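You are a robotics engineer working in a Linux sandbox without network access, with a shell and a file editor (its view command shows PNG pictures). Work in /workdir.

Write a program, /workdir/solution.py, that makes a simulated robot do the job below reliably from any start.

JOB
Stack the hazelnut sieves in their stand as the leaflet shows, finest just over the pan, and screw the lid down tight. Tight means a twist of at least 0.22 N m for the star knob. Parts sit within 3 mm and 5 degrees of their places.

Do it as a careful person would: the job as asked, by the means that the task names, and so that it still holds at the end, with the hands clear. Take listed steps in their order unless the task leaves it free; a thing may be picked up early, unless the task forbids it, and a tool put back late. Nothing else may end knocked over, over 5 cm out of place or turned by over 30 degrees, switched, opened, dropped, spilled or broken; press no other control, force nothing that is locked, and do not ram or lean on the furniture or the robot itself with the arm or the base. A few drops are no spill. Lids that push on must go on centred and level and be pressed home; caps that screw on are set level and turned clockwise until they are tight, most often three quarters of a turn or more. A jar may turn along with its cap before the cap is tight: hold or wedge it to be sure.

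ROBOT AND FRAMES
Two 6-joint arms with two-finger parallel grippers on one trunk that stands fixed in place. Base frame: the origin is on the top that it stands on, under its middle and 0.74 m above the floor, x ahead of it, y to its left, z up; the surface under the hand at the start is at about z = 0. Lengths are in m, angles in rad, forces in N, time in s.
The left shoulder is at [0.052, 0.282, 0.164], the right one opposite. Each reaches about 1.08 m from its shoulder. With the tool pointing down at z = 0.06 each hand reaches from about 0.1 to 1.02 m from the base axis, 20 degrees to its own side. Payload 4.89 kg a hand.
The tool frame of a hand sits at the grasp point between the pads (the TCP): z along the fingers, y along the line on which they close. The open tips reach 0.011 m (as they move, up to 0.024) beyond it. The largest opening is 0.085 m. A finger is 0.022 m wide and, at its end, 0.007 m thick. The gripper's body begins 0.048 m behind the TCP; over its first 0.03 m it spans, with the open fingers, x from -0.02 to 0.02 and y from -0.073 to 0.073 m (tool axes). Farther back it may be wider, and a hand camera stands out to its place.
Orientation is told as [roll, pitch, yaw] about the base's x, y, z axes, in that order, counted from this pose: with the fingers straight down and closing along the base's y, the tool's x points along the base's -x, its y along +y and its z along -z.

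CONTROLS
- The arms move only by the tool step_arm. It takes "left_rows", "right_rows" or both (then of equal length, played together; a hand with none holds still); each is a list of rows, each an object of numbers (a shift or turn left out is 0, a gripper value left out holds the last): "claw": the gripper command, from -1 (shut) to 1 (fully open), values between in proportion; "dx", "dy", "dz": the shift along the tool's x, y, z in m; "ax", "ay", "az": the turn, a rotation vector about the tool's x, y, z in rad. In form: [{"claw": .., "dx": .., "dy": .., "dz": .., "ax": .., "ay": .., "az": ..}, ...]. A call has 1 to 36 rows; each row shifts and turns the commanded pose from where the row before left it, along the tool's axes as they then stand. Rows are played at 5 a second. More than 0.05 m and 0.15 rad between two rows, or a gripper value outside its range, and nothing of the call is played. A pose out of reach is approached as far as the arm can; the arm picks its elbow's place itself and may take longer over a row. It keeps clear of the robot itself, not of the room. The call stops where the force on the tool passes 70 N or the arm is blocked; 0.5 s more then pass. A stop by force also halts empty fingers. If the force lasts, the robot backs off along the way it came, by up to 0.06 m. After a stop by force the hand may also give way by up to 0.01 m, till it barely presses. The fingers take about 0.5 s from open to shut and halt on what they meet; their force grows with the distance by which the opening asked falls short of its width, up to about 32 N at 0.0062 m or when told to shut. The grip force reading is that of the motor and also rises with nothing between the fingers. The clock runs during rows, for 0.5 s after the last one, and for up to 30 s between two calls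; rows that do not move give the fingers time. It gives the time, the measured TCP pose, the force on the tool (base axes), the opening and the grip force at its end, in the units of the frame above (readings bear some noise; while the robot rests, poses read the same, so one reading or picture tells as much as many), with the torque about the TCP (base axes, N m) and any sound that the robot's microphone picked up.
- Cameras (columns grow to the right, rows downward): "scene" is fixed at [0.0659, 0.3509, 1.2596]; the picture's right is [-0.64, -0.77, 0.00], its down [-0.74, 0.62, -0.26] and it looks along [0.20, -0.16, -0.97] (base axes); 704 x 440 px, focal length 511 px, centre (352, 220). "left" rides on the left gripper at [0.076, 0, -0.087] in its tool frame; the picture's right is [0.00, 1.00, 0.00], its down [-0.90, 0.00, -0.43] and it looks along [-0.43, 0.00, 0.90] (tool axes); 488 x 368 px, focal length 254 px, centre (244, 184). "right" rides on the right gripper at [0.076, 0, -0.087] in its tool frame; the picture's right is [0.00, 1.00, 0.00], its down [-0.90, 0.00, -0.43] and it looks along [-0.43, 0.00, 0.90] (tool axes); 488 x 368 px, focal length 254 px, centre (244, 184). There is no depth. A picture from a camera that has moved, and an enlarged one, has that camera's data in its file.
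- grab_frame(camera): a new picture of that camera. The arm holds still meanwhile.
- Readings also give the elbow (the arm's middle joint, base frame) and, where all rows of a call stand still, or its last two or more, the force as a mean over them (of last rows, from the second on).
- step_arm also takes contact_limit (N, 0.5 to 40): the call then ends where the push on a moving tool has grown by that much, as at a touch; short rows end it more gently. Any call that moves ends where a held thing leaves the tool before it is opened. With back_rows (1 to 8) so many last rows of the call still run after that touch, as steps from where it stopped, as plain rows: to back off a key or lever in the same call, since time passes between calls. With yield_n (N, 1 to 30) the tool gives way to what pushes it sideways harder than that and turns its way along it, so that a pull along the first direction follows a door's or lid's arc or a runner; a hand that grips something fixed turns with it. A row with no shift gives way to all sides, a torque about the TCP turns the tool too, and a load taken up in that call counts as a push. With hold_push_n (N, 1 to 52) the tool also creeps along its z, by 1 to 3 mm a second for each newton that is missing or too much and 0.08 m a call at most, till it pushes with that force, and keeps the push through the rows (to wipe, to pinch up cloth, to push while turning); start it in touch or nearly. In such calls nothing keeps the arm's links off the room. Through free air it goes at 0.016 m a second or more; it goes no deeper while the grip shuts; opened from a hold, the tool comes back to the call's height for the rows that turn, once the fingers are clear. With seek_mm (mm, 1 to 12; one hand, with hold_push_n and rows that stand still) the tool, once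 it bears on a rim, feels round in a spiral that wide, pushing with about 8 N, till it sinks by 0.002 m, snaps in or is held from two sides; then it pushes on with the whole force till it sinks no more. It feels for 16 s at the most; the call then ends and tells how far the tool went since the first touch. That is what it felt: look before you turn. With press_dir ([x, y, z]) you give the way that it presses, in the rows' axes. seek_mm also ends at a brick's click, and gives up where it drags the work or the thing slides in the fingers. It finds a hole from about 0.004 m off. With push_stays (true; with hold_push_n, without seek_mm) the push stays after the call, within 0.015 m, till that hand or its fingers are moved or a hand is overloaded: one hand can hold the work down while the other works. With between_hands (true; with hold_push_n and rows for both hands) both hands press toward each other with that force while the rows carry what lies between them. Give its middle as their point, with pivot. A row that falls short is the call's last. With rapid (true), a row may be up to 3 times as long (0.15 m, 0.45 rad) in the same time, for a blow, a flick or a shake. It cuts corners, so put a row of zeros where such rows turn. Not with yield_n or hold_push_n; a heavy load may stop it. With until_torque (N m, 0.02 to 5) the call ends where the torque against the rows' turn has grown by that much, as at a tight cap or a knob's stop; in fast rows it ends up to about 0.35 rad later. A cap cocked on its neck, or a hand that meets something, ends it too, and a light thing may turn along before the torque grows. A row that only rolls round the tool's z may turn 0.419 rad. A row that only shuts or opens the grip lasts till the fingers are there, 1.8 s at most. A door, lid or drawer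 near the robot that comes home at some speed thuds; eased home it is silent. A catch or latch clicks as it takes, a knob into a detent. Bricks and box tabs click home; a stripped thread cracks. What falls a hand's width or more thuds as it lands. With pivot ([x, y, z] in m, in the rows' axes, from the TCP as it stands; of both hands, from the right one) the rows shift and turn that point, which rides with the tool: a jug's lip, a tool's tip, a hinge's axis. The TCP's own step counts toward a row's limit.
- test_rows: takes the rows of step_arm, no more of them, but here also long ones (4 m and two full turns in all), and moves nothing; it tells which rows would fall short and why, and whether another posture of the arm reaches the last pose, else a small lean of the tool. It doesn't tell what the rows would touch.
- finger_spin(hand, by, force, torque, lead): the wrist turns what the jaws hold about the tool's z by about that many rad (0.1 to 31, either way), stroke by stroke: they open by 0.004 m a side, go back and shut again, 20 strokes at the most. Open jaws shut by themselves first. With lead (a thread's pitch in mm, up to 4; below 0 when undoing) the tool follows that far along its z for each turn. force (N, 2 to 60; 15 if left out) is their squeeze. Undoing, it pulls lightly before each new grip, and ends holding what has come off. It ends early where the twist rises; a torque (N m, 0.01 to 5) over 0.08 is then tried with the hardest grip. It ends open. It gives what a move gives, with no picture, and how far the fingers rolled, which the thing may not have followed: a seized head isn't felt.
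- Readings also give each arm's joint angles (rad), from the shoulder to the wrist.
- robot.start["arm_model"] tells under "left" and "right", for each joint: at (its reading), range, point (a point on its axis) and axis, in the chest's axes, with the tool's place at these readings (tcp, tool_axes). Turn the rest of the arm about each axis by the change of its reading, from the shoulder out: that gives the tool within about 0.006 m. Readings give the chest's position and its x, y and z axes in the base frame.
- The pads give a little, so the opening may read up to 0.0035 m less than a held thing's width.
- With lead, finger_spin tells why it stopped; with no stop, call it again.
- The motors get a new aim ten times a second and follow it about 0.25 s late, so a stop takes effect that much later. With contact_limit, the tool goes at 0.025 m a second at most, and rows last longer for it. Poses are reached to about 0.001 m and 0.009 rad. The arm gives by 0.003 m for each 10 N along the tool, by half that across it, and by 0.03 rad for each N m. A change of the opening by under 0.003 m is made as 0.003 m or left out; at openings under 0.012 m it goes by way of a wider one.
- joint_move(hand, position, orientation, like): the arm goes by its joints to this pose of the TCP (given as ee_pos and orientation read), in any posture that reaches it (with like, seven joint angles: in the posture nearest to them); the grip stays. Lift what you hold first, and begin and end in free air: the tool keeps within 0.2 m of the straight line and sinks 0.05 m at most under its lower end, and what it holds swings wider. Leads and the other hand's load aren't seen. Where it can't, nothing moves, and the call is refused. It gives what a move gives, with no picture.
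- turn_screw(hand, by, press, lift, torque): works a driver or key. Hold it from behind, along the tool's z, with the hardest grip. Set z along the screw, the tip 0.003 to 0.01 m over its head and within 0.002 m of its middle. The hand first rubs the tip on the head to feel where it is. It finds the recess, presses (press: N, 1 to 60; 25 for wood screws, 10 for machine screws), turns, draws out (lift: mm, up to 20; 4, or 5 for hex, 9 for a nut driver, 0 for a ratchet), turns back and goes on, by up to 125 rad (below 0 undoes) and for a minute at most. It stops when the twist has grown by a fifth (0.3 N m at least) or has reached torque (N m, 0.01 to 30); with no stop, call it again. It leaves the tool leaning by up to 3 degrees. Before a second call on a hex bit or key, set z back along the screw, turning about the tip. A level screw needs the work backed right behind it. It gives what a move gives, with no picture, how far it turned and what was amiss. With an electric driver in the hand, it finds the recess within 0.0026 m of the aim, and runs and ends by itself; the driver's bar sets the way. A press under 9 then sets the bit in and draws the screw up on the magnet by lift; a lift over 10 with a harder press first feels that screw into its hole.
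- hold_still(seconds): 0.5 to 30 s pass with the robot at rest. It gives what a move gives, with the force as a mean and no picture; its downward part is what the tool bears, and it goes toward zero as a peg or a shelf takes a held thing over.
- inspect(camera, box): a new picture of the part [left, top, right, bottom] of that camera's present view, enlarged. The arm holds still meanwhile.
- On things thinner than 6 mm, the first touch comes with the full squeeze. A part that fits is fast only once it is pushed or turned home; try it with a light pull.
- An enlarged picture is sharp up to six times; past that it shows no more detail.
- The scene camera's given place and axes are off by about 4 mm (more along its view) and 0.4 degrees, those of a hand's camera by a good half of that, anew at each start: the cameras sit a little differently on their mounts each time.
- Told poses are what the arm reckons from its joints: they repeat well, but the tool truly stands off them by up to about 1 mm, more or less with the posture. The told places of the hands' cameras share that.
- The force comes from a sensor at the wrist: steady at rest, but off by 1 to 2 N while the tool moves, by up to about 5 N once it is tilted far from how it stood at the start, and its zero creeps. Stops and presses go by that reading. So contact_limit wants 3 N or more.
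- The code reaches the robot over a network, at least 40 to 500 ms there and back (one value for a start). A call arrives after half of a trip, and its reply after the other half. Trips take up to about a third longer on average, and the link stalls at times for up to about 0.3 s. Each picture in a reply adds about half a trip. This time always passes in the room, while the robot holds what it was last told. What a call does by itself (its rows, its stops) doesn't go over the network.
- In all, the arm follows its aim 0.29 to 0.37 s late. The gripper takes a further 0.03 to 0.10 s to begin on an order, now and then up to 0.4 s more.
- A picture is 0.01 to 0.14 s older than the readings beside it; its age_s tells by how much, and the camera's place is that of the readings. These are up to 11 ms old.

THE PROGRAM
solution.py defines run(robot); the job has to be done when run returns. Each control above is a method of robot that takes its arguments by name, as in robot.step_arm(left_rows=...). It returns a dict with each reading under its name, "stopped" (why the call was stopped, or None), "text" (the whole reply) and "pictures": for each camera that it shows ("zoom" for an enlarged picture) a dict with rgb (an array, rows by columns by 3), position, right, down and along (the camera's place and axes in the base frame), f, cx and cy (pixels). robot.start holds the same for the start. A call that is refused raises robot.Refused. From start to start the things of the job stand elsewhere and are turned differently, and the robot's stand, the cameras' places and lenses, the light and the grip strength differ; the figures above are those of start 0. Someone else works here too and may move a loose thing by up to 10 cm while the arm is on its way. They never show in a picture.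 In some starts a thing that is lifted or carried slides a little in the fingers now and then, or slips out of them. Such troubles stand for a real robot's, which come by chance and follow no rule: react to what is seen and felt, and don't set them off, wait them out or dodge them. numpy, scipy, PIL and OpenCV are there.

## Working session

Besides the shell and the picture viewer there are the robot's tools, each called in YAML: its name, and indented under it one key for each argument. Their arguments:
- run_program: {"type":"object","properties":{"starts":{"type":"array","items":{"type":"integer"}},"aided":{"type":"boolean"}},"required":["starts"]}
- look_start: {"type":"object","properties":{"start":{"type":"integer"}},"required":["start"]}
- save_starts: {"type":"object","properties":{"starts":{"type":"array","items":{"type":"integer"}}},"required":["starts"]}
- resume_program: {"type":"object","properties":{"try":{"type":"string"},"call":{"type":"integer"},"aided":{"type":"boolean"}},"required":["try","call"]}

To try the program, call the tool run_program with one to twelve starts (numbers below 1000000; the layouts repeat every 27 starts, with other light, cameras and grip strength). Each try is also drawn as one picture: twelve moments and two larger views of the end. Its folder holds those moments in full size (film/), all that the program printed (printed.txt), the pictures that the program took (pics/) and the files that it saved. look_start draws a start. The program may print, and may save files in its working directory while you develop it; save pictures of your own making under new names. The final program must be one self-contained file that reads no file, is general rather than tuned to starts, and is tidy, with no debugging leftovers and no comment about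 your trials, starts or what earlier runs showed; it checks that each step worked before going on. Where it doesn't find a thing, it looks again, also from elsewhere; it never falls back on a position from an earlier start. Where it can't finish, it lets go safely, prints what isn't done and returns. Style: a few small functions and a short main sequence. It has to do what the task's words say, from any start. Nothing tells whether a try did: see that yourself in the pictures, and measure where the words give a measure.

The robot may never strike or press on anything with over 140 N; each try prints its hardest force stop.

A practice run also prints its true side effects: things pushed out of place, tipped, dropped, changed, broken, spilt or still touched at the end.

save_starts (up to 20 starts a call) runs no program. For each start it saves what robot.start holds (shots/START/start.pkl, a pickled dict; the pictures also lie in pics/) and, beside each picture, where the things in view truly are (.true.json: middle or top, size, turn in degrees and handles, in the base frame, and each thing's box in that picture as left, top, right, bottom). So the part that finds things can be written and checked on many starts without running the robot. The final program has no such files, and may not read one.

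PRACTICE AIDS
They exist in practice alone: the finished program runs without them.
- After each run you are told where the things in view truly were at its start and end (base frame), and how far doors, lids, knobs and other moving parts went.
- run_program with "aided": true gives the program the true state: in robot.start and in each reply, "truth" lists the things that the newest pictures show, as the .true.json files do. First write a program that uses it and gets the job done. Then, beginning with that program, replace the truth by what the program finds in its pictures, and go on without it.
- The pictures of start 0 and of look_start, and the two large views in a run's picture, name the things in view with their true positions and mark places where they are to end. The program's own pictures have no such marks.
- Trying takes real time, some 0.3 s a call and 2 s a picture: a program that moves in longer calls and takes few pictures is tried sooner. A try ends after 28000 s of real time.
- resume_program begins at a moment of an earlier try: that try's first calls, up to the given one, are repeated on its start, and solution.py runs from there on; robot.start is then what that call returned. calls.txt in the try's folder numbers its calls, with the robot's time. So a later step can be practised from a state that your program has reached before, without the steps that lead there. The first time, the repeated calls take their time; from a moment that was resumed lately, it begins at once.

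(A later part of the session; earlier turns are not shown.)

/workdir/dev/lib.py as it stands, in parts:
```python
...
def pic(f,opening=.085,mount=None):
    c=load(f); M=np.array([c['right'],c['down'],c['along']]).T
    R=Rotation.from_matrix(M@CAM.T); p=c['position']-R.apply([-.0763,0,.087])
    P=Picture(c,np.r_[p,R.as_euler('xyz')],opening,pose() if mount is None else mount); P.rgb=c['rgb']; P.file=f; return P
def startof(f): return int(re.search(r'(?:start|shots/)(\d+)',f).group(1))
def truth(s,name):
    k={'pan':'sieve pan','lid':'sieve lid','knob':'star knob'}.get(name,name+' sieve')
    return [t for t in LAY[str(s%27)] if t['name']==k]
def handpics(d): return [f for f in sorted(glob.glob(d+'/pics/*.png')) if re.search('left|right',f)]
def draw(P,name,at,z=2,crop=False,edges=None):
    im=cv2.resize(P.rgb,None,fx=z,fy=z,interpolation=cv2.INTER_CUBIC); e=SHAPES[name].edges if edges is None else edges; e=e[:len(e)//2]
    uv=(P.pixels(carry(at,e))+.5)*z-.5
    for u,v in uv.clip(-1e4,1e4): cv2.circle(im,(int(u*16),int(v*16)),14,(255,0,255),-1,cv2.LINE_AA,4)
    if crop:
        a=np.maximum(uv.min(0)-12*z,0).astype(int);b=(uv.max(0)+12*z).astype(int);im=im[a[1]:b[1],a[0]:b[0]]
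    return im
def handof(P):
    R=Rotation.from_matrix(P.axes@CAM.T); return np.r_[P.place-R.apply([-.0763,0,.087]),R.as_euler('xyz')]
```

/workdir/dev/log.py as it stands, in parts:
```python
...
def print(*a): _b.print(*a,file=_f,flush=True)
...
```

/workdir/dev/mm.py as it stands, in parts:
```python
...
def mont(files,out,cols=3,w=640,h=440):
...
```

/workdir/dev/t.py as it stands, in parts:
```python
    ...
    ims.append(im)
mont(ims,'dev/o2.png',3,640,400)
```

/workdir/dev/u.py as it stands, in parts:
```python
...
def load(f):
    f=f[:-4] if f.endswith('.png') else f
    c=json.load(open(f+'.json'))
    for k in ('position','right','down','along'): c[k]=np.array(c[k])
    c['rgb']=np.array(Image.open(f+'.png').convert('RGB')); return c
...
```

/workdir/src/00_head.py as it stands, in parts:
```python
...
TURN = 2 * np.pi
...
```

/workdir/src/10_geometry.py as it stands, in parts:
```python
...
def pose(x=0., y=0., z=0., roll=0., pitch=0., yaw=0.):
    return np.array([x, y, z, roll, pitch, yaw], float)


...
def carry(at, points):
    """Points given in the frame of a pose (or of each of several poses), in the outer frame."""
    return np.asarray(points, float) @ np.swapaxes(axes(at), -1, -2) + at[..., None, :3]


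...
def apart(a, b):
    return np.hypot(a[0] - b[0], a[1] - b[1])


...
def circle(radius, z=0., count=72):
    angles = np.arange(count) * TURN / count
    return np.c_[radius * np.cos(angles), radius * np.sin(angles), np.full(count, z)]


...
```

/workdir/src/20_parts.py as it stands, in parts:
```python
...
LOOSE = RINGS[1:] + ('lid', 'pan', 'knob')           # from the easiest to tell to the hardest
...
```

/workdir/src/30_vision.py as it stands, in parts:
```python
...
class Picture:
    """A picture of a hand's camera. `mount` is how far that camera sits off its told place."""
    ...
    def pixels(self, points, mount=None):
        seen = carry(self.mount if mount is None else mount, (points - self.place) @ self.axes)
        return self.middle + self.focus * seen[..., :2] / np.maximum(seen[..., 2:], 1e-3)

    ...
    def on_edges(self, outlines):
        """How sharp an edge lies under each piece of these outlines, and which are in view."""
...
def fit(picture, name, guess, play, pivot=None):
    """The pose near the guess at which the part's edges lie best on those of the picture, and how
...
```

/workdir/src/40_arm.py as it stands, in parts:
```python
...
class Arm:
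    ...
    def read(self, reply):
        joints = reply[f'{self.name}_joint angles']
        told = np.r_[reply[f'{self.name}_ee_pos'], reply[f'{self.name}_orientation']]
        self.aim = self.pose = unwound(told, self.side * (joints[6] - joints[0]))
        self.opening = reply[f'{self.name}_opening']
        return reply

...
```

```bash
cd /workdir && cat dev/lib.py dev/main_dims.py dev/log.py dev/mm.py; ls dev runs; ls runs/021_start44* | head -50
```

```text
import glob,json,re,sys,time,os,numpy as np,cv2
sys.path.insert(0,'dev');from u import load,save
from mm import mont
for f in ('00_head','10_geometry','20_parts','30_vision'): exec(open(f'src/{f}.py').read())
LAY=json.load(open('dev/layouts.json'))
np.set_printoptions(precision=4,suppress=True,linewidth=170)
CAM=np.array([[0,1,0],[.9035,0,.4286],[.4286,0,-.9035]]).T
def pic(f,opening=.085,mount=None):
    c=load(f); M=np.array([c['right'],c['down'],c['along']]).T
    R=Rotation.from_matrix(M@CAM.T); p=c['position']-R.apply([-.0763,0,.087])
    P=Picture(c,np.r_[p,R.as_euler('xyz')],opening,pose() if mount is None else mount); P.rgb=c['rgb']; P.file=f; return P
def startof(f): return int(re.search(r'(?:start|shots/)(\d+)',f).group(1))
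def truth(s,name):
    k={'pan':'sieve pan','lid':'sieve lid','knob':'star knob'}.get(name,name+' sieve')
    return [t for t in LAY[str(s%27)] if t['name']==k]
def handpics(d): return [f for f in sorted(glob.glob(d+'/pics/*.png')) if re.search('left|right',f)]
def draw(P,name,at,z=2,crop=False,edges=None):
    im=cv2.resize(P.rgb,None,fx=z,fy=z,interpolation=cv2.INTER_CUBIC); e=SHAPES[name].edges if edges is None else edges; e=e[:len(e)//2]
    uv=(P.pixels(carry(at,e))+.5)*z-.5
    for u,v in uv.clip(-1e4,1e4): cv2.circle(im,(int(u*16),int(v*16)),14,(255,0,255),-1,cv2.LINE_AA,4)
    if crop:
        a=np.maximum(uv.min(0)-12*z,0).astype(int);b=(uv.max(0)+12*z).astype(int);im=im[a[1]:b[1],a[0]:b[0]]
    return im
def handof(P):
    R=Rotation.from_matrix(P.axes@CAM.T); return np.r_[P.place-R.apply([-.0763,0,.087]),R.as_euler('xyz')]
def run(robot):
    np.set_printoptions(precision=4,suppress=True)
    cell=Cell(robot)
    import time; t=time.process_time()
    pictures=survey(cell); note_fixtures(cell,pictures); note_parts(cell,pictures)
    print('walls',np.round(cell.walls,3),'leaflet',cell.leaflet.min(0)[:2],cell.leaflet.max(0)[:2],'stand',cell.stand,time.process_time()-t)
    for n in LOOSE: print(n,[a[[0,1,5]].round(3).tolist() for a in cell.loose[n]])
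    for arm in cell.arms:
        measure_stand(cell,arm); print(arm.name,arm.mount,arm.stand)
        for n in (('lid','yellow') if arm.side==1 else ('pan','red','knob')):
            at=max(cell.loose[n],key=lambda a:apart(a,arm.shoulder))
            for w in (0,2.1,-2.1):
                for z in (.075,.2):
                    try:
                        a,p=cell.choose([(0,arm,pose(at[0],at[1],z if n!='knob' else z-.02,yaw=w))],.05)
                        if z>.1 and w: continue
                        cell.travel(arm,p,opening=.085); arm.look()
                    except Trouble as e: print(n,w,e)
    print(time.process_time()-t)
import builtins as _b, traceback as _tb
np.set_printoptions(precision=4,suppress=True,linewidth=200)
_f=open('log.txt','w')
def print(*a): _b.print(*a,file=_f,flush=True)
_run=run
def run(robot):
    try: _run(robot)
    except Exception: print(_tb.format_exc()); _b.print('CRASH, see log')
import sys, numpy as np, cv2
from PIL import Image
def mont(files,out,cols=3,w=640,h=440):
    ims=[]
    for f in files:
        im=np.array(Image.open(f).convert('RGB')) if isinstance(f,str) else f
        s=min(w/im.shape[1],h/im.shape[0])
        im=cv2.resize(im,(int(im.shape[1]*s),int(im.shape[0]*s)),interpolation=cv2.INTER_AREA if s<1 else cv2.INTER_CUBIC)
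        c=np.zeros((h,w,3),np.uint8); c[:im.shape[0],:im.shape[1]]=im
        if isinstance(f,str): cv2.putText(c,f.split('/')[-1][:-4],(3,14),0,0.5,(255,255,0),1)
        ims.append(c)
    while len(ims)%cols: ims.append(np.zeros((h,w,3),np.uint8))
    Image.fromarray(np.vstack([np.hstack(ims[i:i+cols]) for i in range(0,len(ims),cols)])).save(out)
if __name__=='__main__':
    mont(sys.argv[4:],'dev/o.png',int(sys.argv[1]),int(sys.argv[2]),int(sys.argv[3]))
dev:
arm0.py
col.py
kin.py
lay.py
layouts.json
lib.py
log.py
m0.png
m1.png
m2.png
main_dims.py
mm.py
mont.py
o.png
o2.png
t.py
t1.py
t2.py
t3.py
t4.py
t5.py
t6.py
u.py
x0.py
x1.py

runs:
002_start1
004_start1
005_start1
006_start1
007_start1
008_start1
009_start1
010_start1
011_start1
012_start1
013_start1
014_start1
015_start1
016_start1
017_start3
018_start27
018_start28
018_start29
018_start30
018_start31
018_start32
018_start33
018_start34
018_start35
018_start36
018_start37
018_start38
019_start39
019_start40
019_start41
019_start43
019_start49
019_start53
020_start42
021_start44
021_start45
021_start46
021_start47
021_start48
calls.txt
film
film.png
log.txt
pics
printed.txt
solution.py
```

```bash
cd /workdir && cat > dev/t7.py <<'EOF'
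exec(open('dev/lib.py').read())
d=sys.argv[1]
fs=handpics(d)
print(len(fs)); print(open(d+'/log.txt').read())
for i,f in enumerate(fs):
    P=pic(f); print(i,f.split('/')[-1],handof(P))
mont(fs[6:],'dev/o.png',6,325,245)
EOF
python3 dev/t7.py runs/021_start44
```

```text
34
walls [ 0.854 -0.708  0.716] leaflet [0.624 0.138] [0.816 0.682] stand [ 0.3795 -0.0296  0.      0.      0.      0.0068] 5.314343053
red [[0.536, -0.006, 0.0]]
yellow [[0.34, 0.406, 0.0]]
green [[0.076, -0.162, 0.0]]
blue [[0.252, 0.162, 0.0]]
lid [[0.48, 0.222, 0.0]]
pan [[0.48, -0.274, 0.0]]
knob [[0.212, -0.086, 0.0], [0.36, -0.362, 0.0]]
left [ 0.0019 -0.0006  0.0015  0.0008 -0.0035 -0.0023] [ 0.3803 -0.0308  0.      0.      0.      0.0053]
right [ 0.0004 -0.0046  0.0014 -0.0003 -0.0036  0.002 ] [ 0.3804 -0.0304  0.      0.      0.      0.0064]
11.188445082

0 000_left.png [ 0.6212  0.2777  0.348  -0.0004 -0.0025  0.0002]
1 000_right.png [ 0.5065 -0.242   0.4057 -0.0001 -0.0019 -0.0008]
2 002_left.png [0.501  0.3001 0.5004 0.0009 0.4342 0.0001]
3 004_right.png [ 0.5001 -0.2994  0.4996 -0.0019  0.4376 -0.0013]
4 007_left.png [0.4008 0.0597 0.5002 0.0014 0.4379 0.0003]
5 010_right.png [ 0.3994 -0.06    0.4999 -0.004   0.4393 -0.0008]
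6 016_left.png [ 0.3607 -0.031   0.3004 -0.0025 -0.0011  0.0049]
7 019_left.png [ 0.3214 -0.0299  0.13    0.0027 -0.0042  1.5805]
8 022_left.png [ 0.439  -0.0307  0.1293 -0.0036 -0.0032 -1.5603]
9 024_left.png [ 0.3987 -0.0307  0.3001 -0.0006  0.0035 -2.6922]
10 027_left.png [ 0.4812  0.2215  0.0748 -0.0021 -0.0028  0.0015]
11 029_left.png [ 0.481   0.2214  0.2    -0.0021 -0.0048  0.0013]
12 032_left.png [ 0.4803  0.2221  0.0749  0.0024 -0.0044  2.0991]
13 035_left.png [ 0.4797  0.2208  0.0754  0.0024  0.0005 -2.1013]
14 037_left.png [ 0.3411  0.4053  0.0754  0.0066 -0.0042  0.004 ]
15 040_left.png [ 0.3413  0.4052  0.2004  0.0015 -0.0019  0.0023]
16 042_left.png [ 0.3403  0.4062  0.0761  0.0037 -0.0032  2.1006]
17 045_left.png [ 0.3407  0.4047  0.0762  0.0013 -0.0032 -2.0957]
18 049_right.png [ 0.3617 -0.0313  0.2997  0.0007  0.0014  0.007 ]
19 051_right.png [ 0.3231 -0.0316  0.1288 -0.0014 -0.0014  1.5797]
20 054_right.png [ 0.4396 -0.0304  0.1288  0.0014 -0.0008 -1.5613]
21 058_right.png [ 0.401  -0.0303  0.2995 -0.0022 -0.0048  2.706 ]
22 061_right.png [ 0.4801 -0.2738  0.0742 -0.0033 -0.0048 -0.0023]
23 063_right.png [ 0.4799 -0.2736  0.1997 -0.0031 -0.006  -0.0022]
24 065_right.png [ 0.4803 -0.2741  0.0746 -0.0008 -0.0034  2.1011]
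25 069_right.png [ 0.4807 -0.2738  0.0746  0.001   0.0009 -2.1002]
26 071_right.png [ 0.5355 -0.0057  0.0746  0.0038  0.0023  0.0009]
27 073_right.png [ 0.5355 -0.0059  0.1996  0.0044  0.0018 -0.0005]
28 076_right.png [ 0.5364 -0.0066  0.0744  0.003   0.0016  2.0994]
29 079_right.png [ 0.5368 -0.0057  0.0745 -0.0034 -0.0006 -2.0945]
30 081_right.png [ 0.2119 -0.0872  0.0549 -0.0009 -0.0034  0.0036]
31 084_right.png [ 0.2115 -0.0864  0.179   0.0008 -0.0047  0.0029]
32 086_right.png [ 0.2127 -0.0861  0.0551  0.0028  0.0023  2.1064]
33 089_right.png [ 0.2123 -0.0868  0.0544 -0.0013  0.0024 -2.1019]
```

View /workdir/dev/o.png

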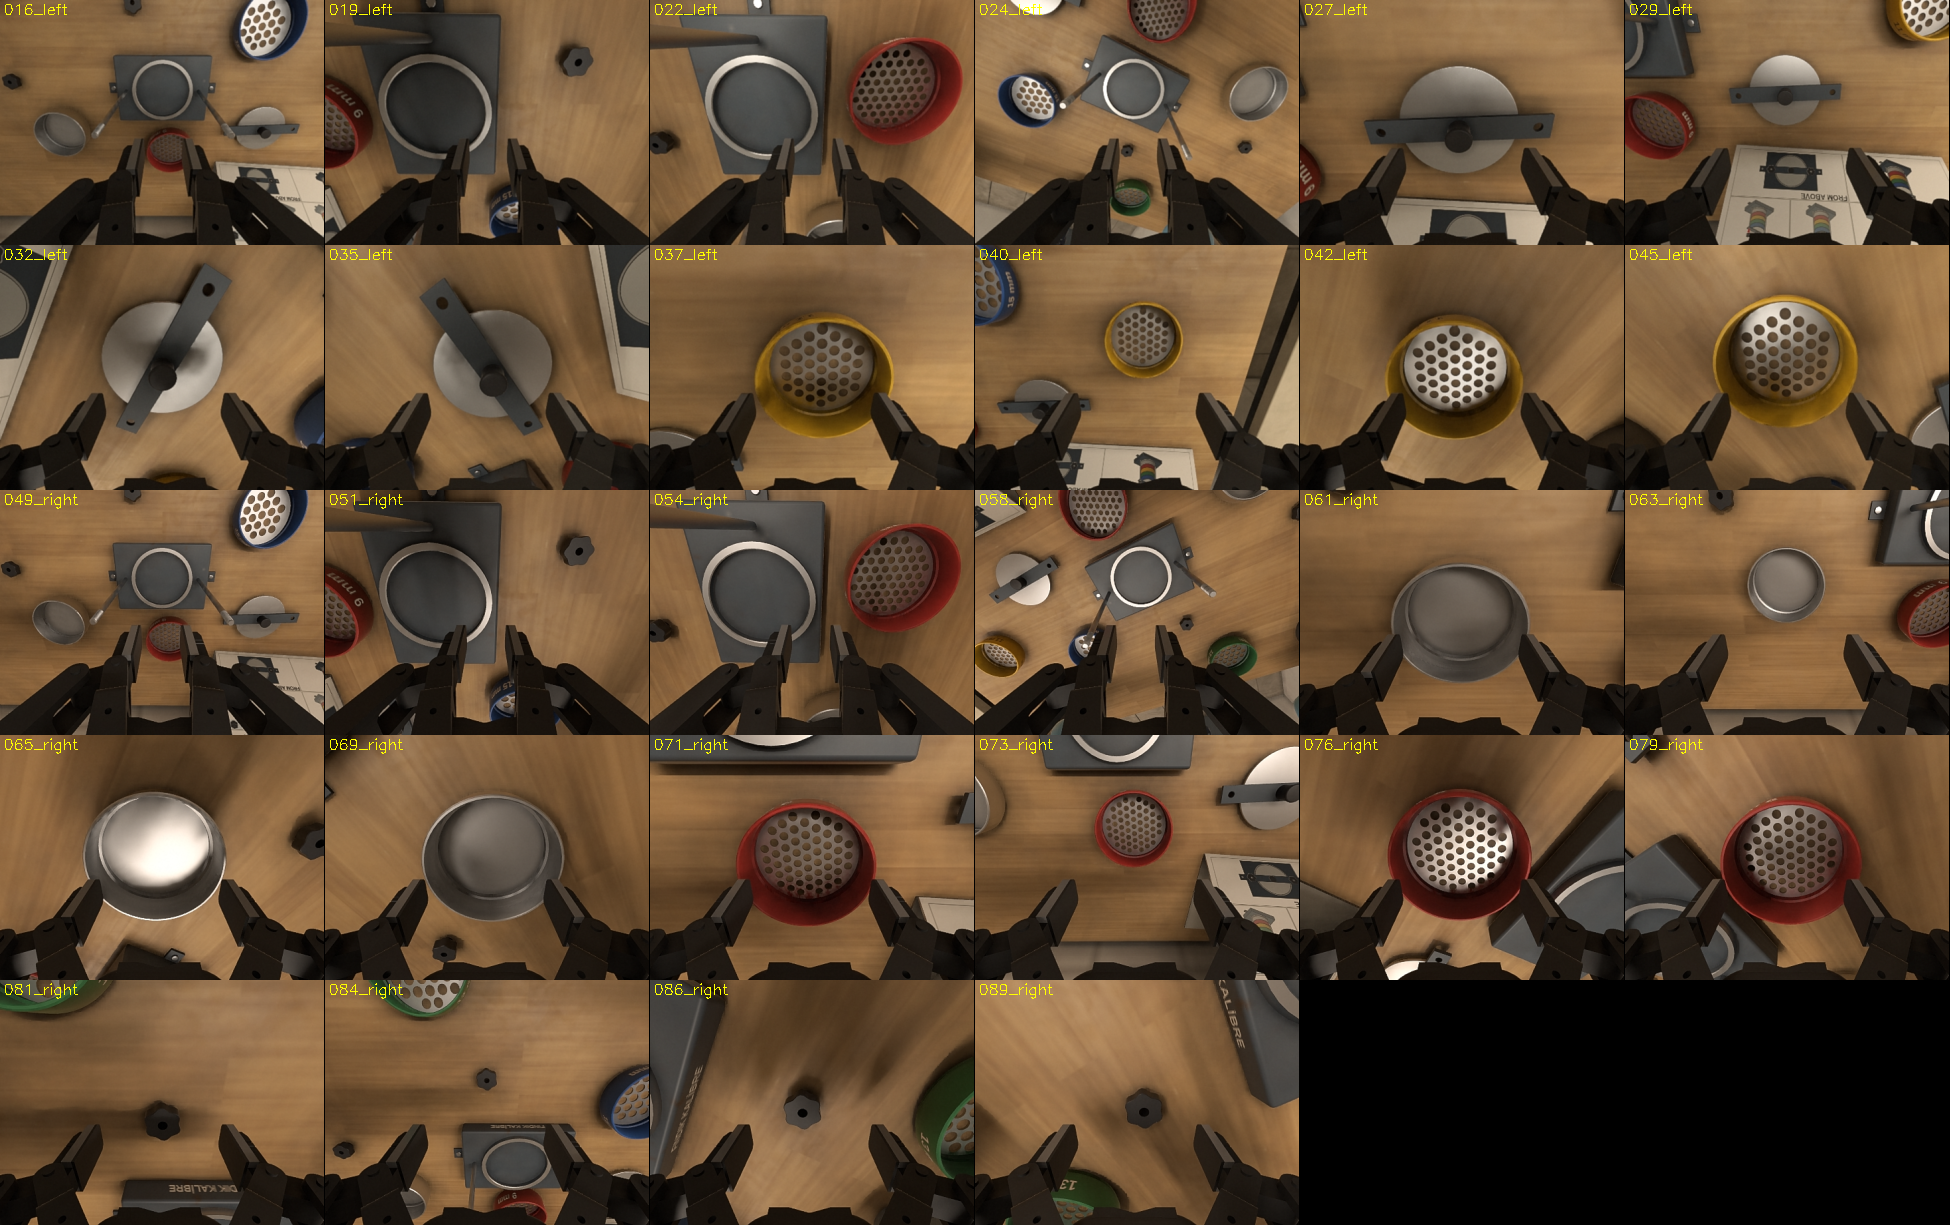

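```bash
cd /workdir && cat > dev/ba.py <<'EOF'
exec(open('dev/lib.py').read())
from scipy.sparse import lil_matrix
import pickle
runs=['runs/020_start42']+[f'runs/021_start{s}' for s in (44,45,46,47,48)]
views=[] # (run index, arm, name, Picture)
mounts={};poses={}
for ri,d in enumerate(runs):
    log=open(d+'/log.txt').read(); s=startof(d)
    for arm in('left','right'):
        m=re.search(arm+r' \[(.*?)\] \[(.*?)\]',log); mounts[ri,arm]=np.array(m.group(1).split(),float); poses[ri,'stand']=np.array(m.group(2).split(),float)
    seen={n:eval(re.search('^'+n+r' (\[.*\])',log,re.M).group(1)) for n in LOOSE}
    cnt={'left':0,'right':0}
    for f in handpics(d)[6:]:
        arm='left' if 'left' in f else 'right'; cnt[arm]+=1
        P=pic(f,.03 if cnt[arm]<=4 else .085,mounts[ri,arm]); h=handof(P)
        if cnt[arm]<=4: name='stand'
        else:
            name,at=min(((n,a) for n in seen for a in seen[n]),key=lambda na:apart(na[1],h))
            if s==48 and name=='yellow': continue
            if (ri,name) not in poses:
                p,q=fit(P,name,pose(at[0],at[1],yaw=at[2]),pose(.012,.012,yaw={'lid':.3,'knob':.53}.get(name,0))); poses[ri,name]=p; print(s,name,p,q,[t for t in truth(s,name)][0].get('middle'))
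        P.colours=None
        views.append((ri,arm,name,P))
pickle.dump(([(a,b,c,P.__dict__) for a,b,c,P in views],mounts,poses),open('dev/ba.pkl','wb'))
EOF
python3 dev/ba.py; ls -la dev/ba.pkl; python3 -c "
import json;L=json.load(open('/workdir/dev/layouts.json'));print(L['17'])"
```

```text
42 lid [ 0.4802  0.2375  0.      0.      0.     -0.1732] 0.6454677659401381 None
42 yellow [0.3369 0.5218 0.     0.     0.     0.    ] 0.47946703543250574 None
42 pan [ 0.5005 -0.3927  0.      0.      0.      0.    ] 0.6467012561053284 None
42 red [ 0.5272 -0.2197  0.      0.      0.      0.    ] 0.6062650838363384 None
42 knob [ 0.2348 -0.0088  0.      0.      0.     -0.0141] 0.750448737117001 None
44 lid [0.4836 0.2172 0.     0.     0.     0.0407] 0.637958550002245 None
44 yellow [0.3449 0.4148 0.     0.     0.     0.    ] 0.5358088877827377 None
44 pan [ 0.4873 -0.275   0.      0.      0.      0.    ] 0.6231408568380059 None
44 red [ 0.5399 -0.0102  0.      0.      0.      0.    ] 0.5970214751548795 None
44 knob [ 0.221  -0.0864  0.      0.      0.      0.0982] 0.7639464057936831 None
45 lid [0.4107 0.2557 0.     0.     0.     0.3418] 0.6480399653054603 None
45 yellow [0.3392 0.47   0.     0.     0.     0.    ] 0.475397700814443 None
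45 pan [ 0.3234 -0.182   0.      0.      0.      0.    ] 0.5943725841283505 None
45 red [ 0.5212 -0.0062  0.      0.      0.      0.    ] 0.5904189966266615 None
45 knob [ 0.5016 -0.2213  0.      0.      0.     -0.4081] 0.6717837932217365 None
46 lid [ 0.4727  0.2231  0.      0.      0.     -0.369 ] 0.579841332406487 None
46 yellow [0.2906 0.3735 0.     0.     0.     0.    ] 0.5563816130419742 None
46 pan [ 0.6723 -0.388   0.      0.      0.      0.    ] 0.5599694979358694 None
46 red [ 0.5799 -0.1227  0.      0.      0.      0.    ] 0.5559654800458599 None
46 knob [ 0.4128 -0.1969  0.      0.      0.      0.3287] 0.6819461253646667 None
47 lid [ 0.4976  0.2156  0.      0.      0.     -0.8701] 0.22311479356097233 None
47 yellow [0.3151 0.522  0.     0.     0.     0.    ] 0.5595105110431132 None
47 pan [ 0.5378 -0.2619  0.      0.      0.      0.    ] 0.6339529014807688 None
47 red [ 0.1599 -0.0279  0.      0.      0.      0.    ] 0.6241082954601946 None
47 knob [ 0.5483 -0.0898  0.      0.      0.     -0.4597] 0.7352835707125722 None
[{'name': 'sieve pan', 'centre': [0.486, -0.274, 0.02], 'size': [0.121, 0.121, 0.04], 'yaw': 173.0, 'tilt': 0, 'foot_top_z': [0.0, 0.04], 'box': [0, 93, 65, 161]}, {'name': 'red sieve', 'centre': [0.539, -0.009, 0.02], 'size': [0.121, 0.121, 0.04], 'yaw': -177.0, 'tilt': 0, 'foot_top_z': [0.0, 0.04], 'box': [138, 121, 205, 186]}, {'name': 'yellow sieve', 'centre': [0.344, 0.415, 0.02], 'size': [0.121, 0.121, 0.04], 'yaw': -180.0, 'tilt': 0, 'foot_top_z': [0.0, 0.04], 'box': [380, 0, 470, 78]}, {'name': 'green sieve', 'centre': [0.073, -0.163, 0.02], 'size': [0.121, 0.121, 0.04], 'yaw': 155.0, 'tilt': 0, 'foot_top_z': [0.0, 0.04]}, {'name': 'blue sieve', 'centre': [0.256, 0.168, 0.02], 'size': [0.121, 0.121, 0.04], 'yaw': -73.0, 'tilt': 0, 'foot_top_z':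 [0.0, 0.04], 'box': [238, 0, 299, 19]}, {'name': 'sieve lid', 'centre': [0.483, 0.218, 0.019], 'size': [0.184, 0.12, 0.038], 'yaw': -88.0, 'tilt': 0, 'foot_top_z': [0.0, 0.038], 'box': [242, 89, 342, 153]}, {'name': 'star knob', 'centre': [0.364, -0.362, 0.01], 'size': [0.034, 0.034, 0.02], 'yaw': -66.0, 'tilt': 0, 'foot_top_z': [0.0, 0.02]}, {'name': 'star knob', 'centre': [0.22, -0.085, 0.01], 'size': [0.034, 0.034, 0.02], 'yaw': -114.0, 'tilt': 0, 'foot_top_z': [0.0, 0.02]}, {'name': 'leaflet', 'centre': [0.7, 0.324, 0.133], 'size': [0.42, 0.193, 0.265], 'yaw': -94.0, 'tilt': 0, 'foot_top_z': [0.0, 0.265], 'box': [232, 174, 488, 350]}]Traceback (most recent call last):
  File "/workdir/dev/ba.py", line 10, in <module>
    m=re.search(arm+r' \[(.*?)\] \[(.*?)\]',log); mounts[ri,arm]=np.array(m.group(1).split(),float); poses[ri,'stand']=np.array(m.group(2).split(),float)
                                                                          ^^^^^^^
AttributeError: 'NoneType' object has no attribute 'group'
ls: cannot access 'dev/ba.pkl': No such file or directory
```

```bash
cd /workdir && cat runs/021_start48/log.txt | tail -12; cat runs/021_start47/log.txt; python3 - <<'EOF'
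exec(open('dev/lib.py').read())
print(truth(47,'lid'), truth(42,'yellow'), truth(45,'yellow'))
fs=handpics('runs/021_start47')[10:14]
ims=[]
for f in fs[:3]:
    P=pic(f); ims.append(draw(P,'lid',pose(.4976,.2156,yaw=-.87),z=1))
for d,at in (('runs/020_start42',pose(.3369,.5218)),('runs/021_start45',pose(.3392,.47)),('runs/021_start44',pose(.3449,.4148))):
    log=open(d+'/log.txt').read(); m=np.array(re.search(r'left \[(.*?)\]',log).group(1).split(),float)
    P=pic(handpics(d)[14],mount=m); ims.append(draw(P,'yellow',at,z=2,crop=True))
mont(ims,'dev/o.png',3,600,450)
EOF
```

```text
    cell.park(cell.other(arm))
    ~~~~~~~~~^^^^^^^^^^^^^^^^^
  File "solution.py", line 498, in park
    self.travel(arm, self.parking(arm))
    ~~~~~~~~~~~^^^^^^^^^^^^^^^^^^^^^^^^
  File "solution.py", line 491, in travel
    arm.go(*best, opening=opening)
    ~~~~~~^^^^^^^^^^^^^^^^^^^^^^^^
  File "solution.py", line 348, in go
    raise Trouble(f'the {self.name} arm did not arrive: {stopped}')
<run_path>.Trouble: the left arm did not arrive: it fell short

walls [ 0.862 -0.612  0.816] leaflet [0.624 0.17 ] [0.816 0.778] stand [ 0.3821  0.069   0.      0.      0.     -0.0033] 5.321590167
red [[0.164, -0.026, 0.0]]
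yellow [[0.32, 0.51, 0.0]]
green [[0.264, -0.234, 0.0]]
blue [[0.304, 0.282, 0.0]]
lid [[0.492, 0.218, -0.785]]
pan [[0.536, -0.262, 0.0]]
knob [[0.216, -0.362, 0.0], [0.552, -0.094, 0.0]]
left [ 0.      0.0014  0.0005 -0.0035 -0.0053  0.0056] [0.3793 0.0705 0.     0.     0.     0.0063]
right [-0.0001 -0.0017 -0.0014 -0.0027 -0.0038  0.0021] [0.3794 0.07   0.     0.     0.     0.0007]
red -2.1 no hand has room to get there
red -2.1 no hand has room to get there
11.035105553000001
[{'name': 'sieve lid', 'centre': [0.503, 0.249, 0.019], 'size': [0.184, 0.12, 0.038], 'yaw': -86.0, 'tilt': 0, 'foot_top_z': [0.0, 0.038], 'box': [154, 98, 253, 161]}] [{'name': 'yellow sieve', 'centre': [0.336, 0.525, 0.02], 'size': [0.121, 0.121, 0.04], 'yaw': -154.0, 'tilt': 0, 'foot_top_z': [0.0, 0.04]}] [{'name': 'yellow sieve', 'centre': [0.339, 0.474, 0.02], 'size': [0.121, 0.121, 0.04], 'yaw': -51.0, 'tilt': 0, 'foot_top_z': [0.0, 0.04], 'box': [296, 0, 377, 74]}]
```

View /workdir/dev/o.png

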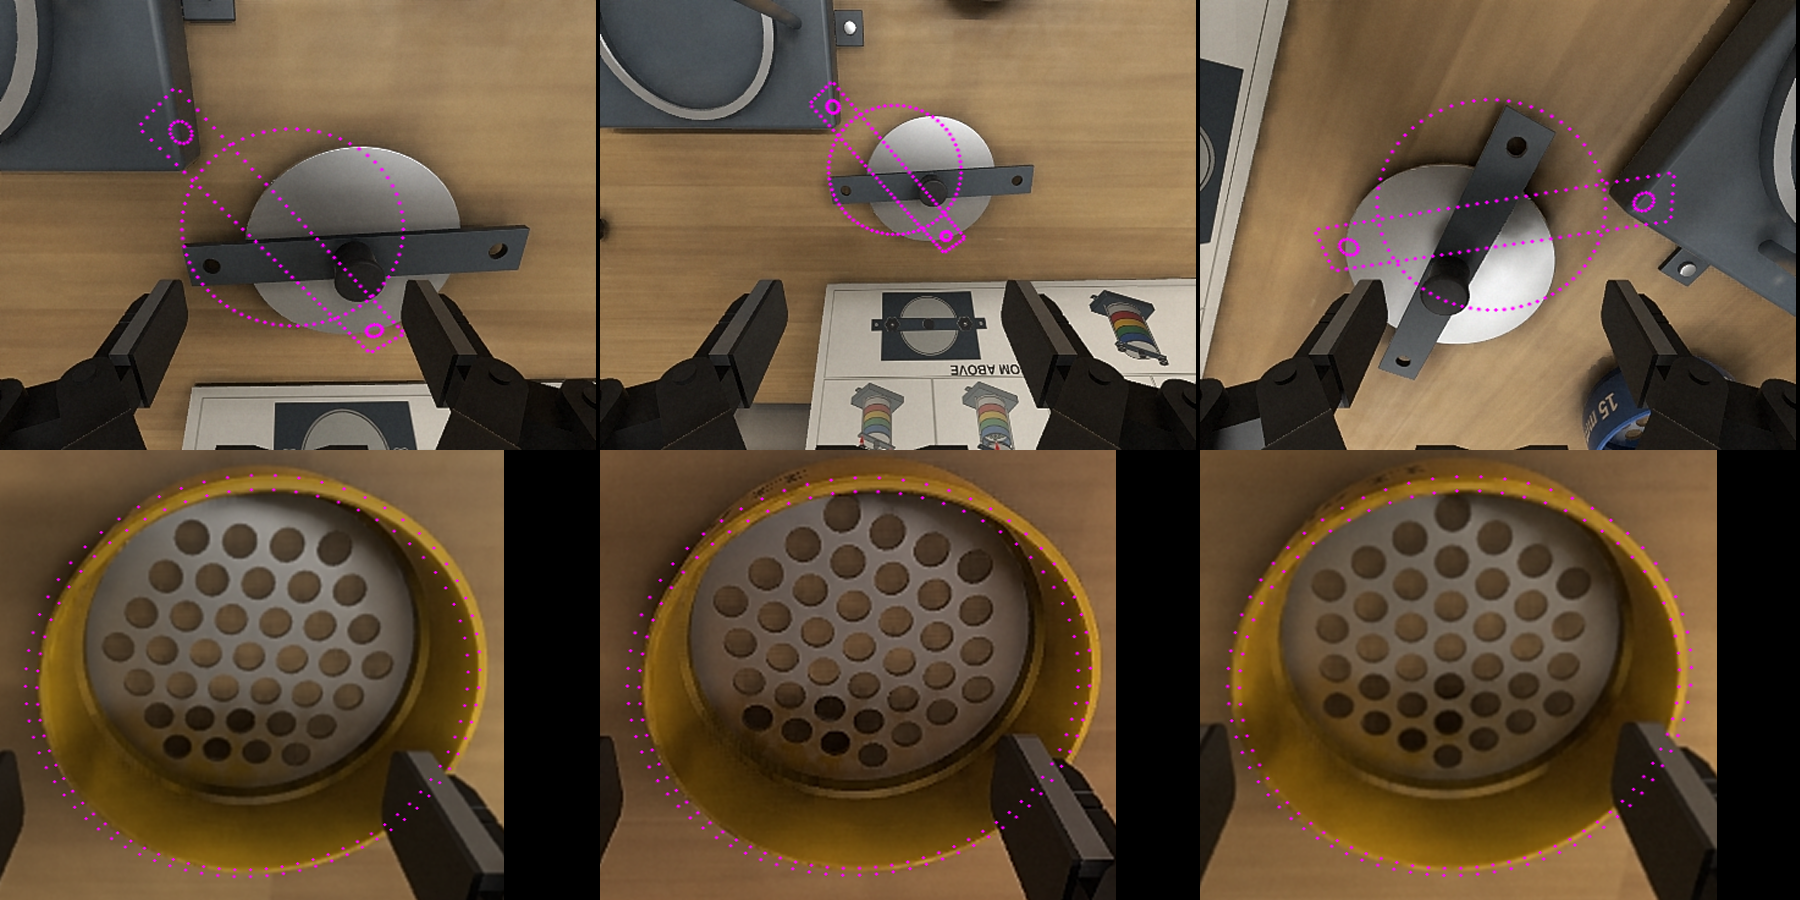

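```bash
cd /workdir && sed -i 's/for s in (44,45,46,47,48)/for s in (44,45,46,47)/' dev/ba.py && python3 - <<'EOF'
import re
s=open('/workdir/dev/ba.py').read()
s=s.replace("p,q=fit(P,name,pose(at[0],at[1],yaw=at[2]),pose(.012,.012,yaw={'lid':.3,'knob':.53}.get(name,0)));","t=min(truth(s,name),key=lambda t:apart(t['centre'],at)); p,q=fit(P,name,pose(*t['centre'][:2],yaw=np.radians(t['yaw']+(90 if name=='lid' else 0))),pose(.0012,.0012,yaw={'lid':.03,'knob':.53}.get(name,0)));").replace("[t for t in truth(s,name)][0].get('middle')","t['centre'],t['yaw']")
s=s.replace("P.colours=None","P.colours=None;P.rgb=P.rgb")
open('/workdir/dev/ba.py','w').write(s)
EOF
python3 dev/ba.py; cat > dev/ba2.py <<'EOF'
exec(open('dev/lib.py').read())
import pickle
V,mounts,poses=pickle.load(open('dev/ba.pkl','rb'))
views=[]
for a,b,c,dd in V:
    P=Picture.__new__(Picture); P.__dict__.update(dd); views.append((a,b,c,P))
EOF
cat > dev/t8.py <<'EOF'
exec(open('dev/ba2.py').read())
import matplotlib; matplotlib.use('Agg'); import matplotlib.pyplot as plt
fig,ax=plt.subplots(1,4,figsize=(20,9))
for a,(names,rs,zs) in zip(ax,[(('red','yellow'),(.048,.066),(-.004,.046)),(('pan',),(.048,.066),(-.004,.046)),(('lid',),(.05,.066),(-.002,.022)),(('stand',),(.052,.07),(.024,.046))]):
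    R=np.arange(*rs,.00025);Z=np.arange(*zs,.0005); M=np.zeros((len(Z),len(R)));W=M.copy()
    t=np.arange(120)*TURN/120
    for ri,arm,name,P in views:
        if name not in names: continue
        for i,z in enumerate(Z):
            pts=np.stack([R[:,None]*np.cos(np.r_[t,t+.01]),R[:,None]*np.sin(np.r_[t,t+.01]),z+0*R[:,None]*np.r_[t,t]],-1)
            s,seen=P.on_edges(carry(poses[ri,name],pts)); M[i]+=s.sum(1);W[i]+=seen.sum(1)
    a.imshow(M/W,extent=(rs[0]*1e3-.125,rs[1]*1e3-.125,zs[0]*1e3-.25,zs[1]*1e3-.25),origin='lower',aspect='auto',cmap='turbo');a.set_title(names[0]);a.grid(alpha=.3)
plt.tight_layout();plt.savefig('dev/o.png',dpi=80)
EOF
python3 dev/t8.py
```

```text
42 lid [0.4801 0.2375 0.     0.     0.     2.9685] 0.6436408120606447 [0.479, 0.238, 0.019] 80.0
42 yellow [ 0.3368  0.5248  0.      0.      0.     -2.6878] 0.5576392544497233 [0.336, 0.525, 0.02] -154.0
42 pan [ 0.5005 -0.3927  0.      0.      0.      3.1067] 0.6511929711179338 [0.5, -0.393, 0.02] 178.0
42 red [ 0.5272 -0.2196  0.      0.      0.      0.5411] 0.6050017888434498 [0.526, -0.219, 0.02] 31.0
42 knob [ 0.2348 -0.0087  0.      0.      0.      3.1327] 0.7502518964087649 [0.234, -0.008, 0.01] 180.0
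44 lid [0.4836 0.2172 0.     0.     0.     0.0411] 0.6382058996600898 [0.483, 0.218, 0.019] -88.0
44 yellow [ 0.3449  0.4148  0.      0.      0.     -3.1416] 0.5354009601440851 [0.344, 0.415, 0.02] -180.0
44 pan [ 0.4871 -0.2748  0.      0.      0.      3.0194] 0.6092310700839376 [0.486, -0.274, 0.02] 173.0
44 red [ 0.5397 -0.0102  0.      0.      0.     -3.0892] 0.5975515277912843 [0.539, -0.009, 0.02] -177.0
44 knob [ 0.2208 -0.0863  0.      0.      0.     -2.0004] 0.7510071389828255 [0.22, -0.085, 0.01] -114.0
45 lid [0.4107 0.2559 0.     0.     0.     0.3424] 0.6475364055981032 [0.411, 0.257, 0.019] -70.0
45 yellow [ 0.3387  0.4733  0.      0.      0.     -0.8901] 0.6192684481700721 [0.339, 0.474, 0.02] -51.0
45 pan [ 0.3232 -0.1818  0.      0.      0.      1.3788] 0.590280311307874 [0.323, -0.181, 0.02] 79.0
45 red [ 0.5212 -0.0061  0.      0.      0.     -1.0472] 0.5898787413857843 [0.521, -0.005, 0.02] -60.0
45 knob [ 0.5015 -0.2213  0.      0.      0.     -0.4136] 0.6716778921795266 [0.501, -0.22, 0.01] -24.0
46 lid [ 0.4727  0.223   0.      0.      0.     -0.369 ] 0.5797368250964117 [0.473, 0.222, 0.019] -111.0
46 yellow [ 0.2906  0.3736  0.      0.      0.     -1.885 ] 0.550318180356334 [0.29, 0.373, 0.02] -108.0
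46 pan [ 0.6723 -0.388   0.      0.      0.      1.7453] 0.5600626234917844 [0.672, -0.388, 0.02] 100.0
46 red [ 0.5797 -0.1228  0.      0.      0.      2.3387] 0.5550427917095562 [0.58, -0.123, 0.02] 134.0
46 knob [ 0.4128 -0.1969  0.      0.      0.      0.3518] 0.682070738937657 [0.413, -0.197, 0.01] 20.0
47 lid [0.5028 0.2496 0.     0.     0.     0.0674] 0.6727982921700543 [0.503, 0.249, 0.019] -86.0
47 yellow [ 0.3151  0.5228  0.      0.      0.     -1.6755] 0.5997628880658036 [0.315, 0.522, 0.02] -96.0
47 pan [ 0.5377 -0.2619  0.      0.      0.      2.4609] 0.6354946027493227 [0.538, -0.262, 0.02] 141.0
47 red [ 0.1603 -0.028   0.      0.      0.     -0.8203] 0.6287760929744616 [0.16, -0.028, 0.02] -47.0
47 knob [ 0.5483 -0.0898  0.      0.      0.     -2.5526] 0.7354862903003295 [0.548, -0.09, 0.01] -146.0Traceback (most recent call last):
  File "/workdir/dev/t8.py", line 2, in <module>
    import matplotlib; matplotlib.use('Agg'); import matplotlib.pyplot as plt
    ^^^^^^^^^^^^^^^^^
ModuleNotFoundError: No module named 'matplotlib'
```

```bash
cd /workdir && cat > dev/t8.py <<'EOF'
exec(open('dev/ba2.py').read())
ims=[]
for names,rs,zs in [(('red','yellow'),(.048,.066),(-.004,.046)),(('pan',),(.048,.066),(-.004,.046)),(('lid',),(.048,.066),(-.004,.046)),(('stand',),(.052,.07),(0.01,.06))]:
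    R=np.arange(*rs,.00025);Z=np.arange(*zs,.0005); M=np.zeros((len(Z),len(R)));W=M.copy()
    t=np.arange(120)*TURN/120
    for ri,arm,name,P in views:
        if name not in names: continue
        for i,z in enumerate(Z):
            pts=np.stack([R[:,None]*np.cos(np.r_[t,t+.01]),R[:,None]*np.sin(np.r_[t,t+.01]),z+0*R[:,None]*np.r_[t,t]],-1)
            s,seen=P.on_edges(carry(poses[ri,name],pts)); M[i]+=s.sum(1);W[i]+=seen.sum(1)
    A=M/W; im=cv2.applyColorMap(((A-A.min())/(A.max()-A.min())*255).astype(np.uint8),cv2.COLORMAP_TURBO)[::-1,:,::-1]
    im=np.ascontiguousarray(cv2.resize(im,None,fx=6,fy=8,interpolation=cv2.INTER_CUBIC))
    for r in np.arange(round(rs[0]*1e3),rs[1]*1e3,2):
        x=int((r*1e-3-rs[0])/.00025*6+3); cv2.line(im,(x,0),(x,800),(0,0,0),1); cv2.putText(im,str(int(r)),(x+2,12),0,.45,(255,255,255),1)
    for z in np.arange(round(zs[0]*1e3),zs[1]*1e3,2):
        y=im.shape[0]-int((z*1e-3-zs[0])/.0005*8+4); cv2.line(im,(0,y),(500,y),(0,0,0),1); cv2.putText(im,str(int(z)),(2,y-2),0,.45,(255,255,255),1)
    ims.append(im); print(names,A.max())
mont(ims,'dev/o.png',4,440,800)
EOF
python3 dev/t8.py
```

```text
('red', 'yellow') 0.6773659271101488
('pan',) 0.6957899920116285
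('lid',) 0.6545589329398664
('stand',) 0.8582527568988223
```

View /workdir/dev/o.png

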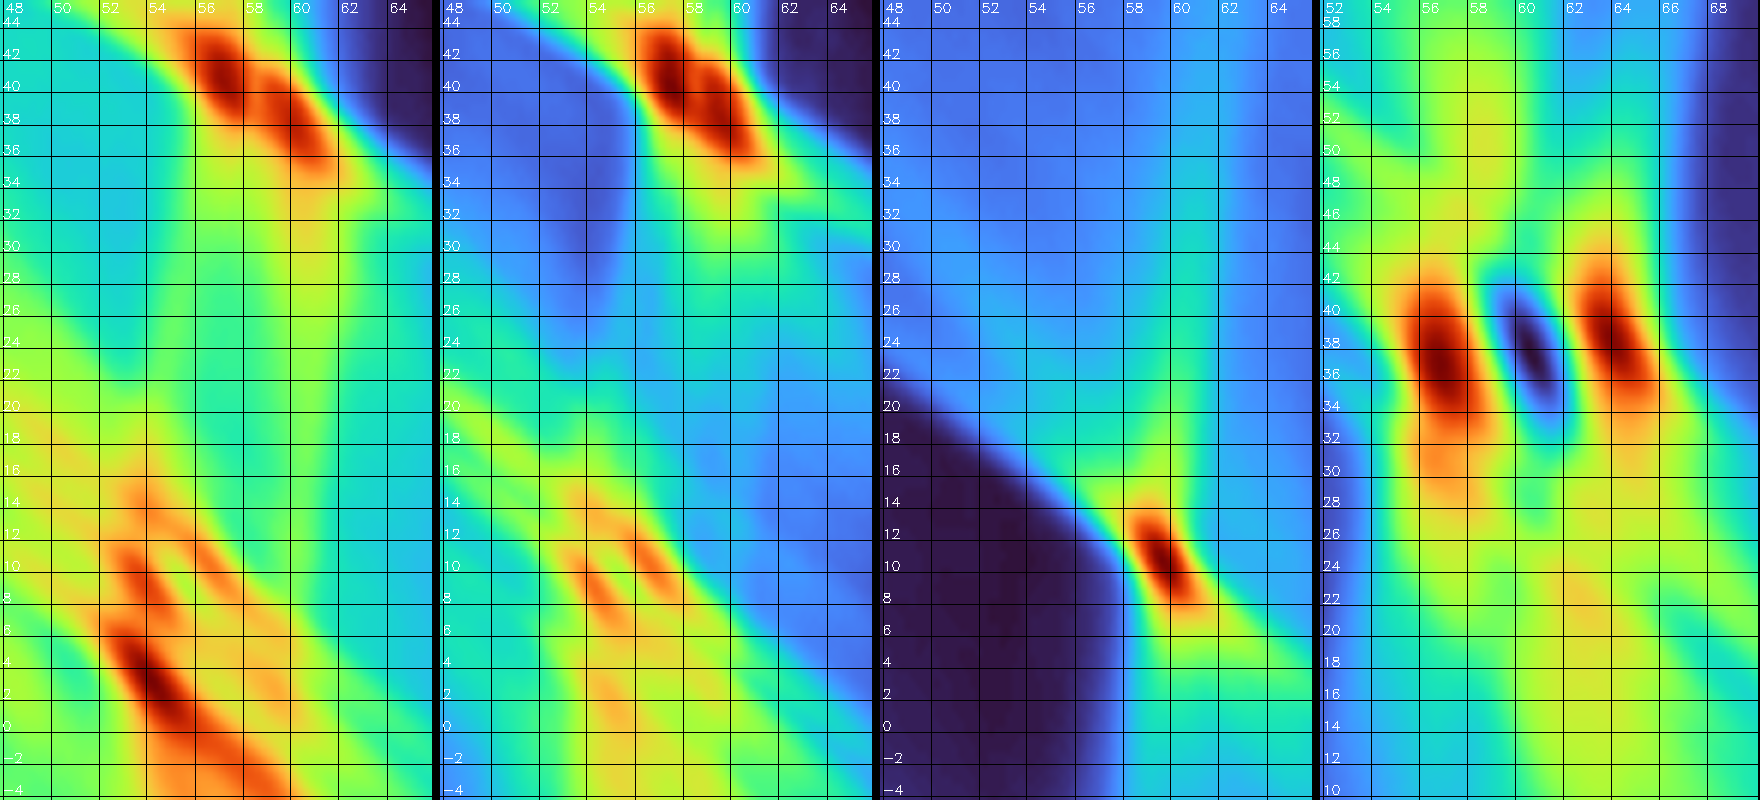

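```bash
cd /workdir && cat > dev/t9.py <<'EOF'
exec(open('dev/ba2.py').read())
ims=[]
def seg(pts,d): return np.concatenate([pts,pts+np.array(d)*.0005],-2)
def emap(names,rs,zs,fun,title):
    R=np.linspace(*rs,60);Z=np.linspace(*zs,40); M=np.zeros((len(Z),len(R)));W=M.copy()
    for ri,arm,name,P in views:
        if name not in names: continue
        for i,z in enumerate(Z):
            pts=np.array([fun(r,z) for r in R])
            s,seen=P.on_edges(carry(poses[ri,name],pts)); M[i]+=s.sum(1);W[i]+=seen.sum(1)
    A=M/W; im=cv2.applyColorMap(((A-A.min())/(A.max()-A.min())*255).astype(np.uint8),cv2.COLORMAP_TURBO)[::-1,:,::-1]
    im=np.ascontiguousarray(cv2.resize(im,(420,400),interpolation=cv2.INTER_CUBIC))
    i,j=np.unravel_index(A.argmax(),A.shape); print(title,'peak r %.4f z %.4f val %.2f'%(R[j],Z[i],A.max()))
    cv2.putText(im,f'{title} r{rs} z{zs}',(2,14),0,.45,(255,255,255),1); ims.append(im)
u=np.linspace(-1,1,16)
def lines_x(L): return lambda r,z: seg(np.r_[np.c_[0*u+r,u*L,0*u+z],np.c_[0*u-r,u*L,0*u+z]],(0,1,0))
def lines_y(L): return lambda r,z: seg(np.r_[np.c_[u*L,0*u+r,0*u+z],np.c_[u*L,0*u-r,0*u+z]],(1,0,0))
t=np.arange(36)*TURN/36
def circ(c=(0,0),lobe=0,n=6):
    def f(r,z):
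        a=np.r_[t,t+.02]; rr=r+lobe*np.cos(n*a); return np.c_[c[0]+rr*np.cos(a),c[1]+rr*np.sin(a),z+0*a]
    return f
emap(['lid'],(.008,.018),(.006,.026),lines_x(.09),'bar w')
emap(['lid'],(.087,.097),(.006,.026),lines_y(.011),'bar l')
emap(['lid'],(.002,.008),(.006,.026),circ((0,.078)),'hole')
emap(['lid'],(.008,.016),(.028,.048),circ(),'handle')
emap(['stand'],(.062,.076),(.016,.036),lines_x(.09),'plate x')
emap(['stand'],(.09,.104),(.016,.036),lines_y(.06),'plate y')
emap(['knob'],(.002,.008),(.01,.03),circ(),'knob hole')
emap(['knob'],(.012,.02),(.0,.03),circ(lobe=.0015),'star')
mont(ims,'dev/o.png',4,420,400)
# rectified mean knob
g=np.mgrid[-.025:.025:.0001,-.025:.025:.0001].transpose(1,2,0); acc=[]
for ri,arm,name,P in views:
    if name=='knob' and handof(P)[2]<.1:
        sp=P.pixels(carry(poses[ri,name],np.dstack([g,np.full(g.shape[:2],.02)])))
        acc.append(cv2.remap(P.rgb,sp.astype(np.float32),None,cv2.INTER_CUBIC))
def show(a):
    a=np.ascontiguousarray((255*(a/255.)**.6).astype(np.uint8))
    for r in (.013,.015,.017): cv2.circle(a,(250,250),int(r/.0001),(255,0,255),1)
    return a
mont([show(np.mean(acc,0))]+[show(a) for a in acc[::2]],'dev/o2.png',4,420,420)
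EOF
python3 dev/t9.py; python3 dev/mm.py 1 1680 840 dev/o.png dev/o2.png
```

```text
bar w peak r 0.0131 z 0.0157 val 0.65
bar l peak r 0.0917 z 0.0163 val 0.65
hole peak r 0.0047 z 0.0163 val 0.74
handle peak r 0.0122 z 0.0372 val 0.63
plate x peak r 0.0703 z 0.0298 val 0.63
plate y peak r 0.0995 z 0.0283 val 0.61
knob hole peak r 0.0040 z 0.0203 val 0.76
star peak r 0.0154 z 0.0200 val 0.62
```

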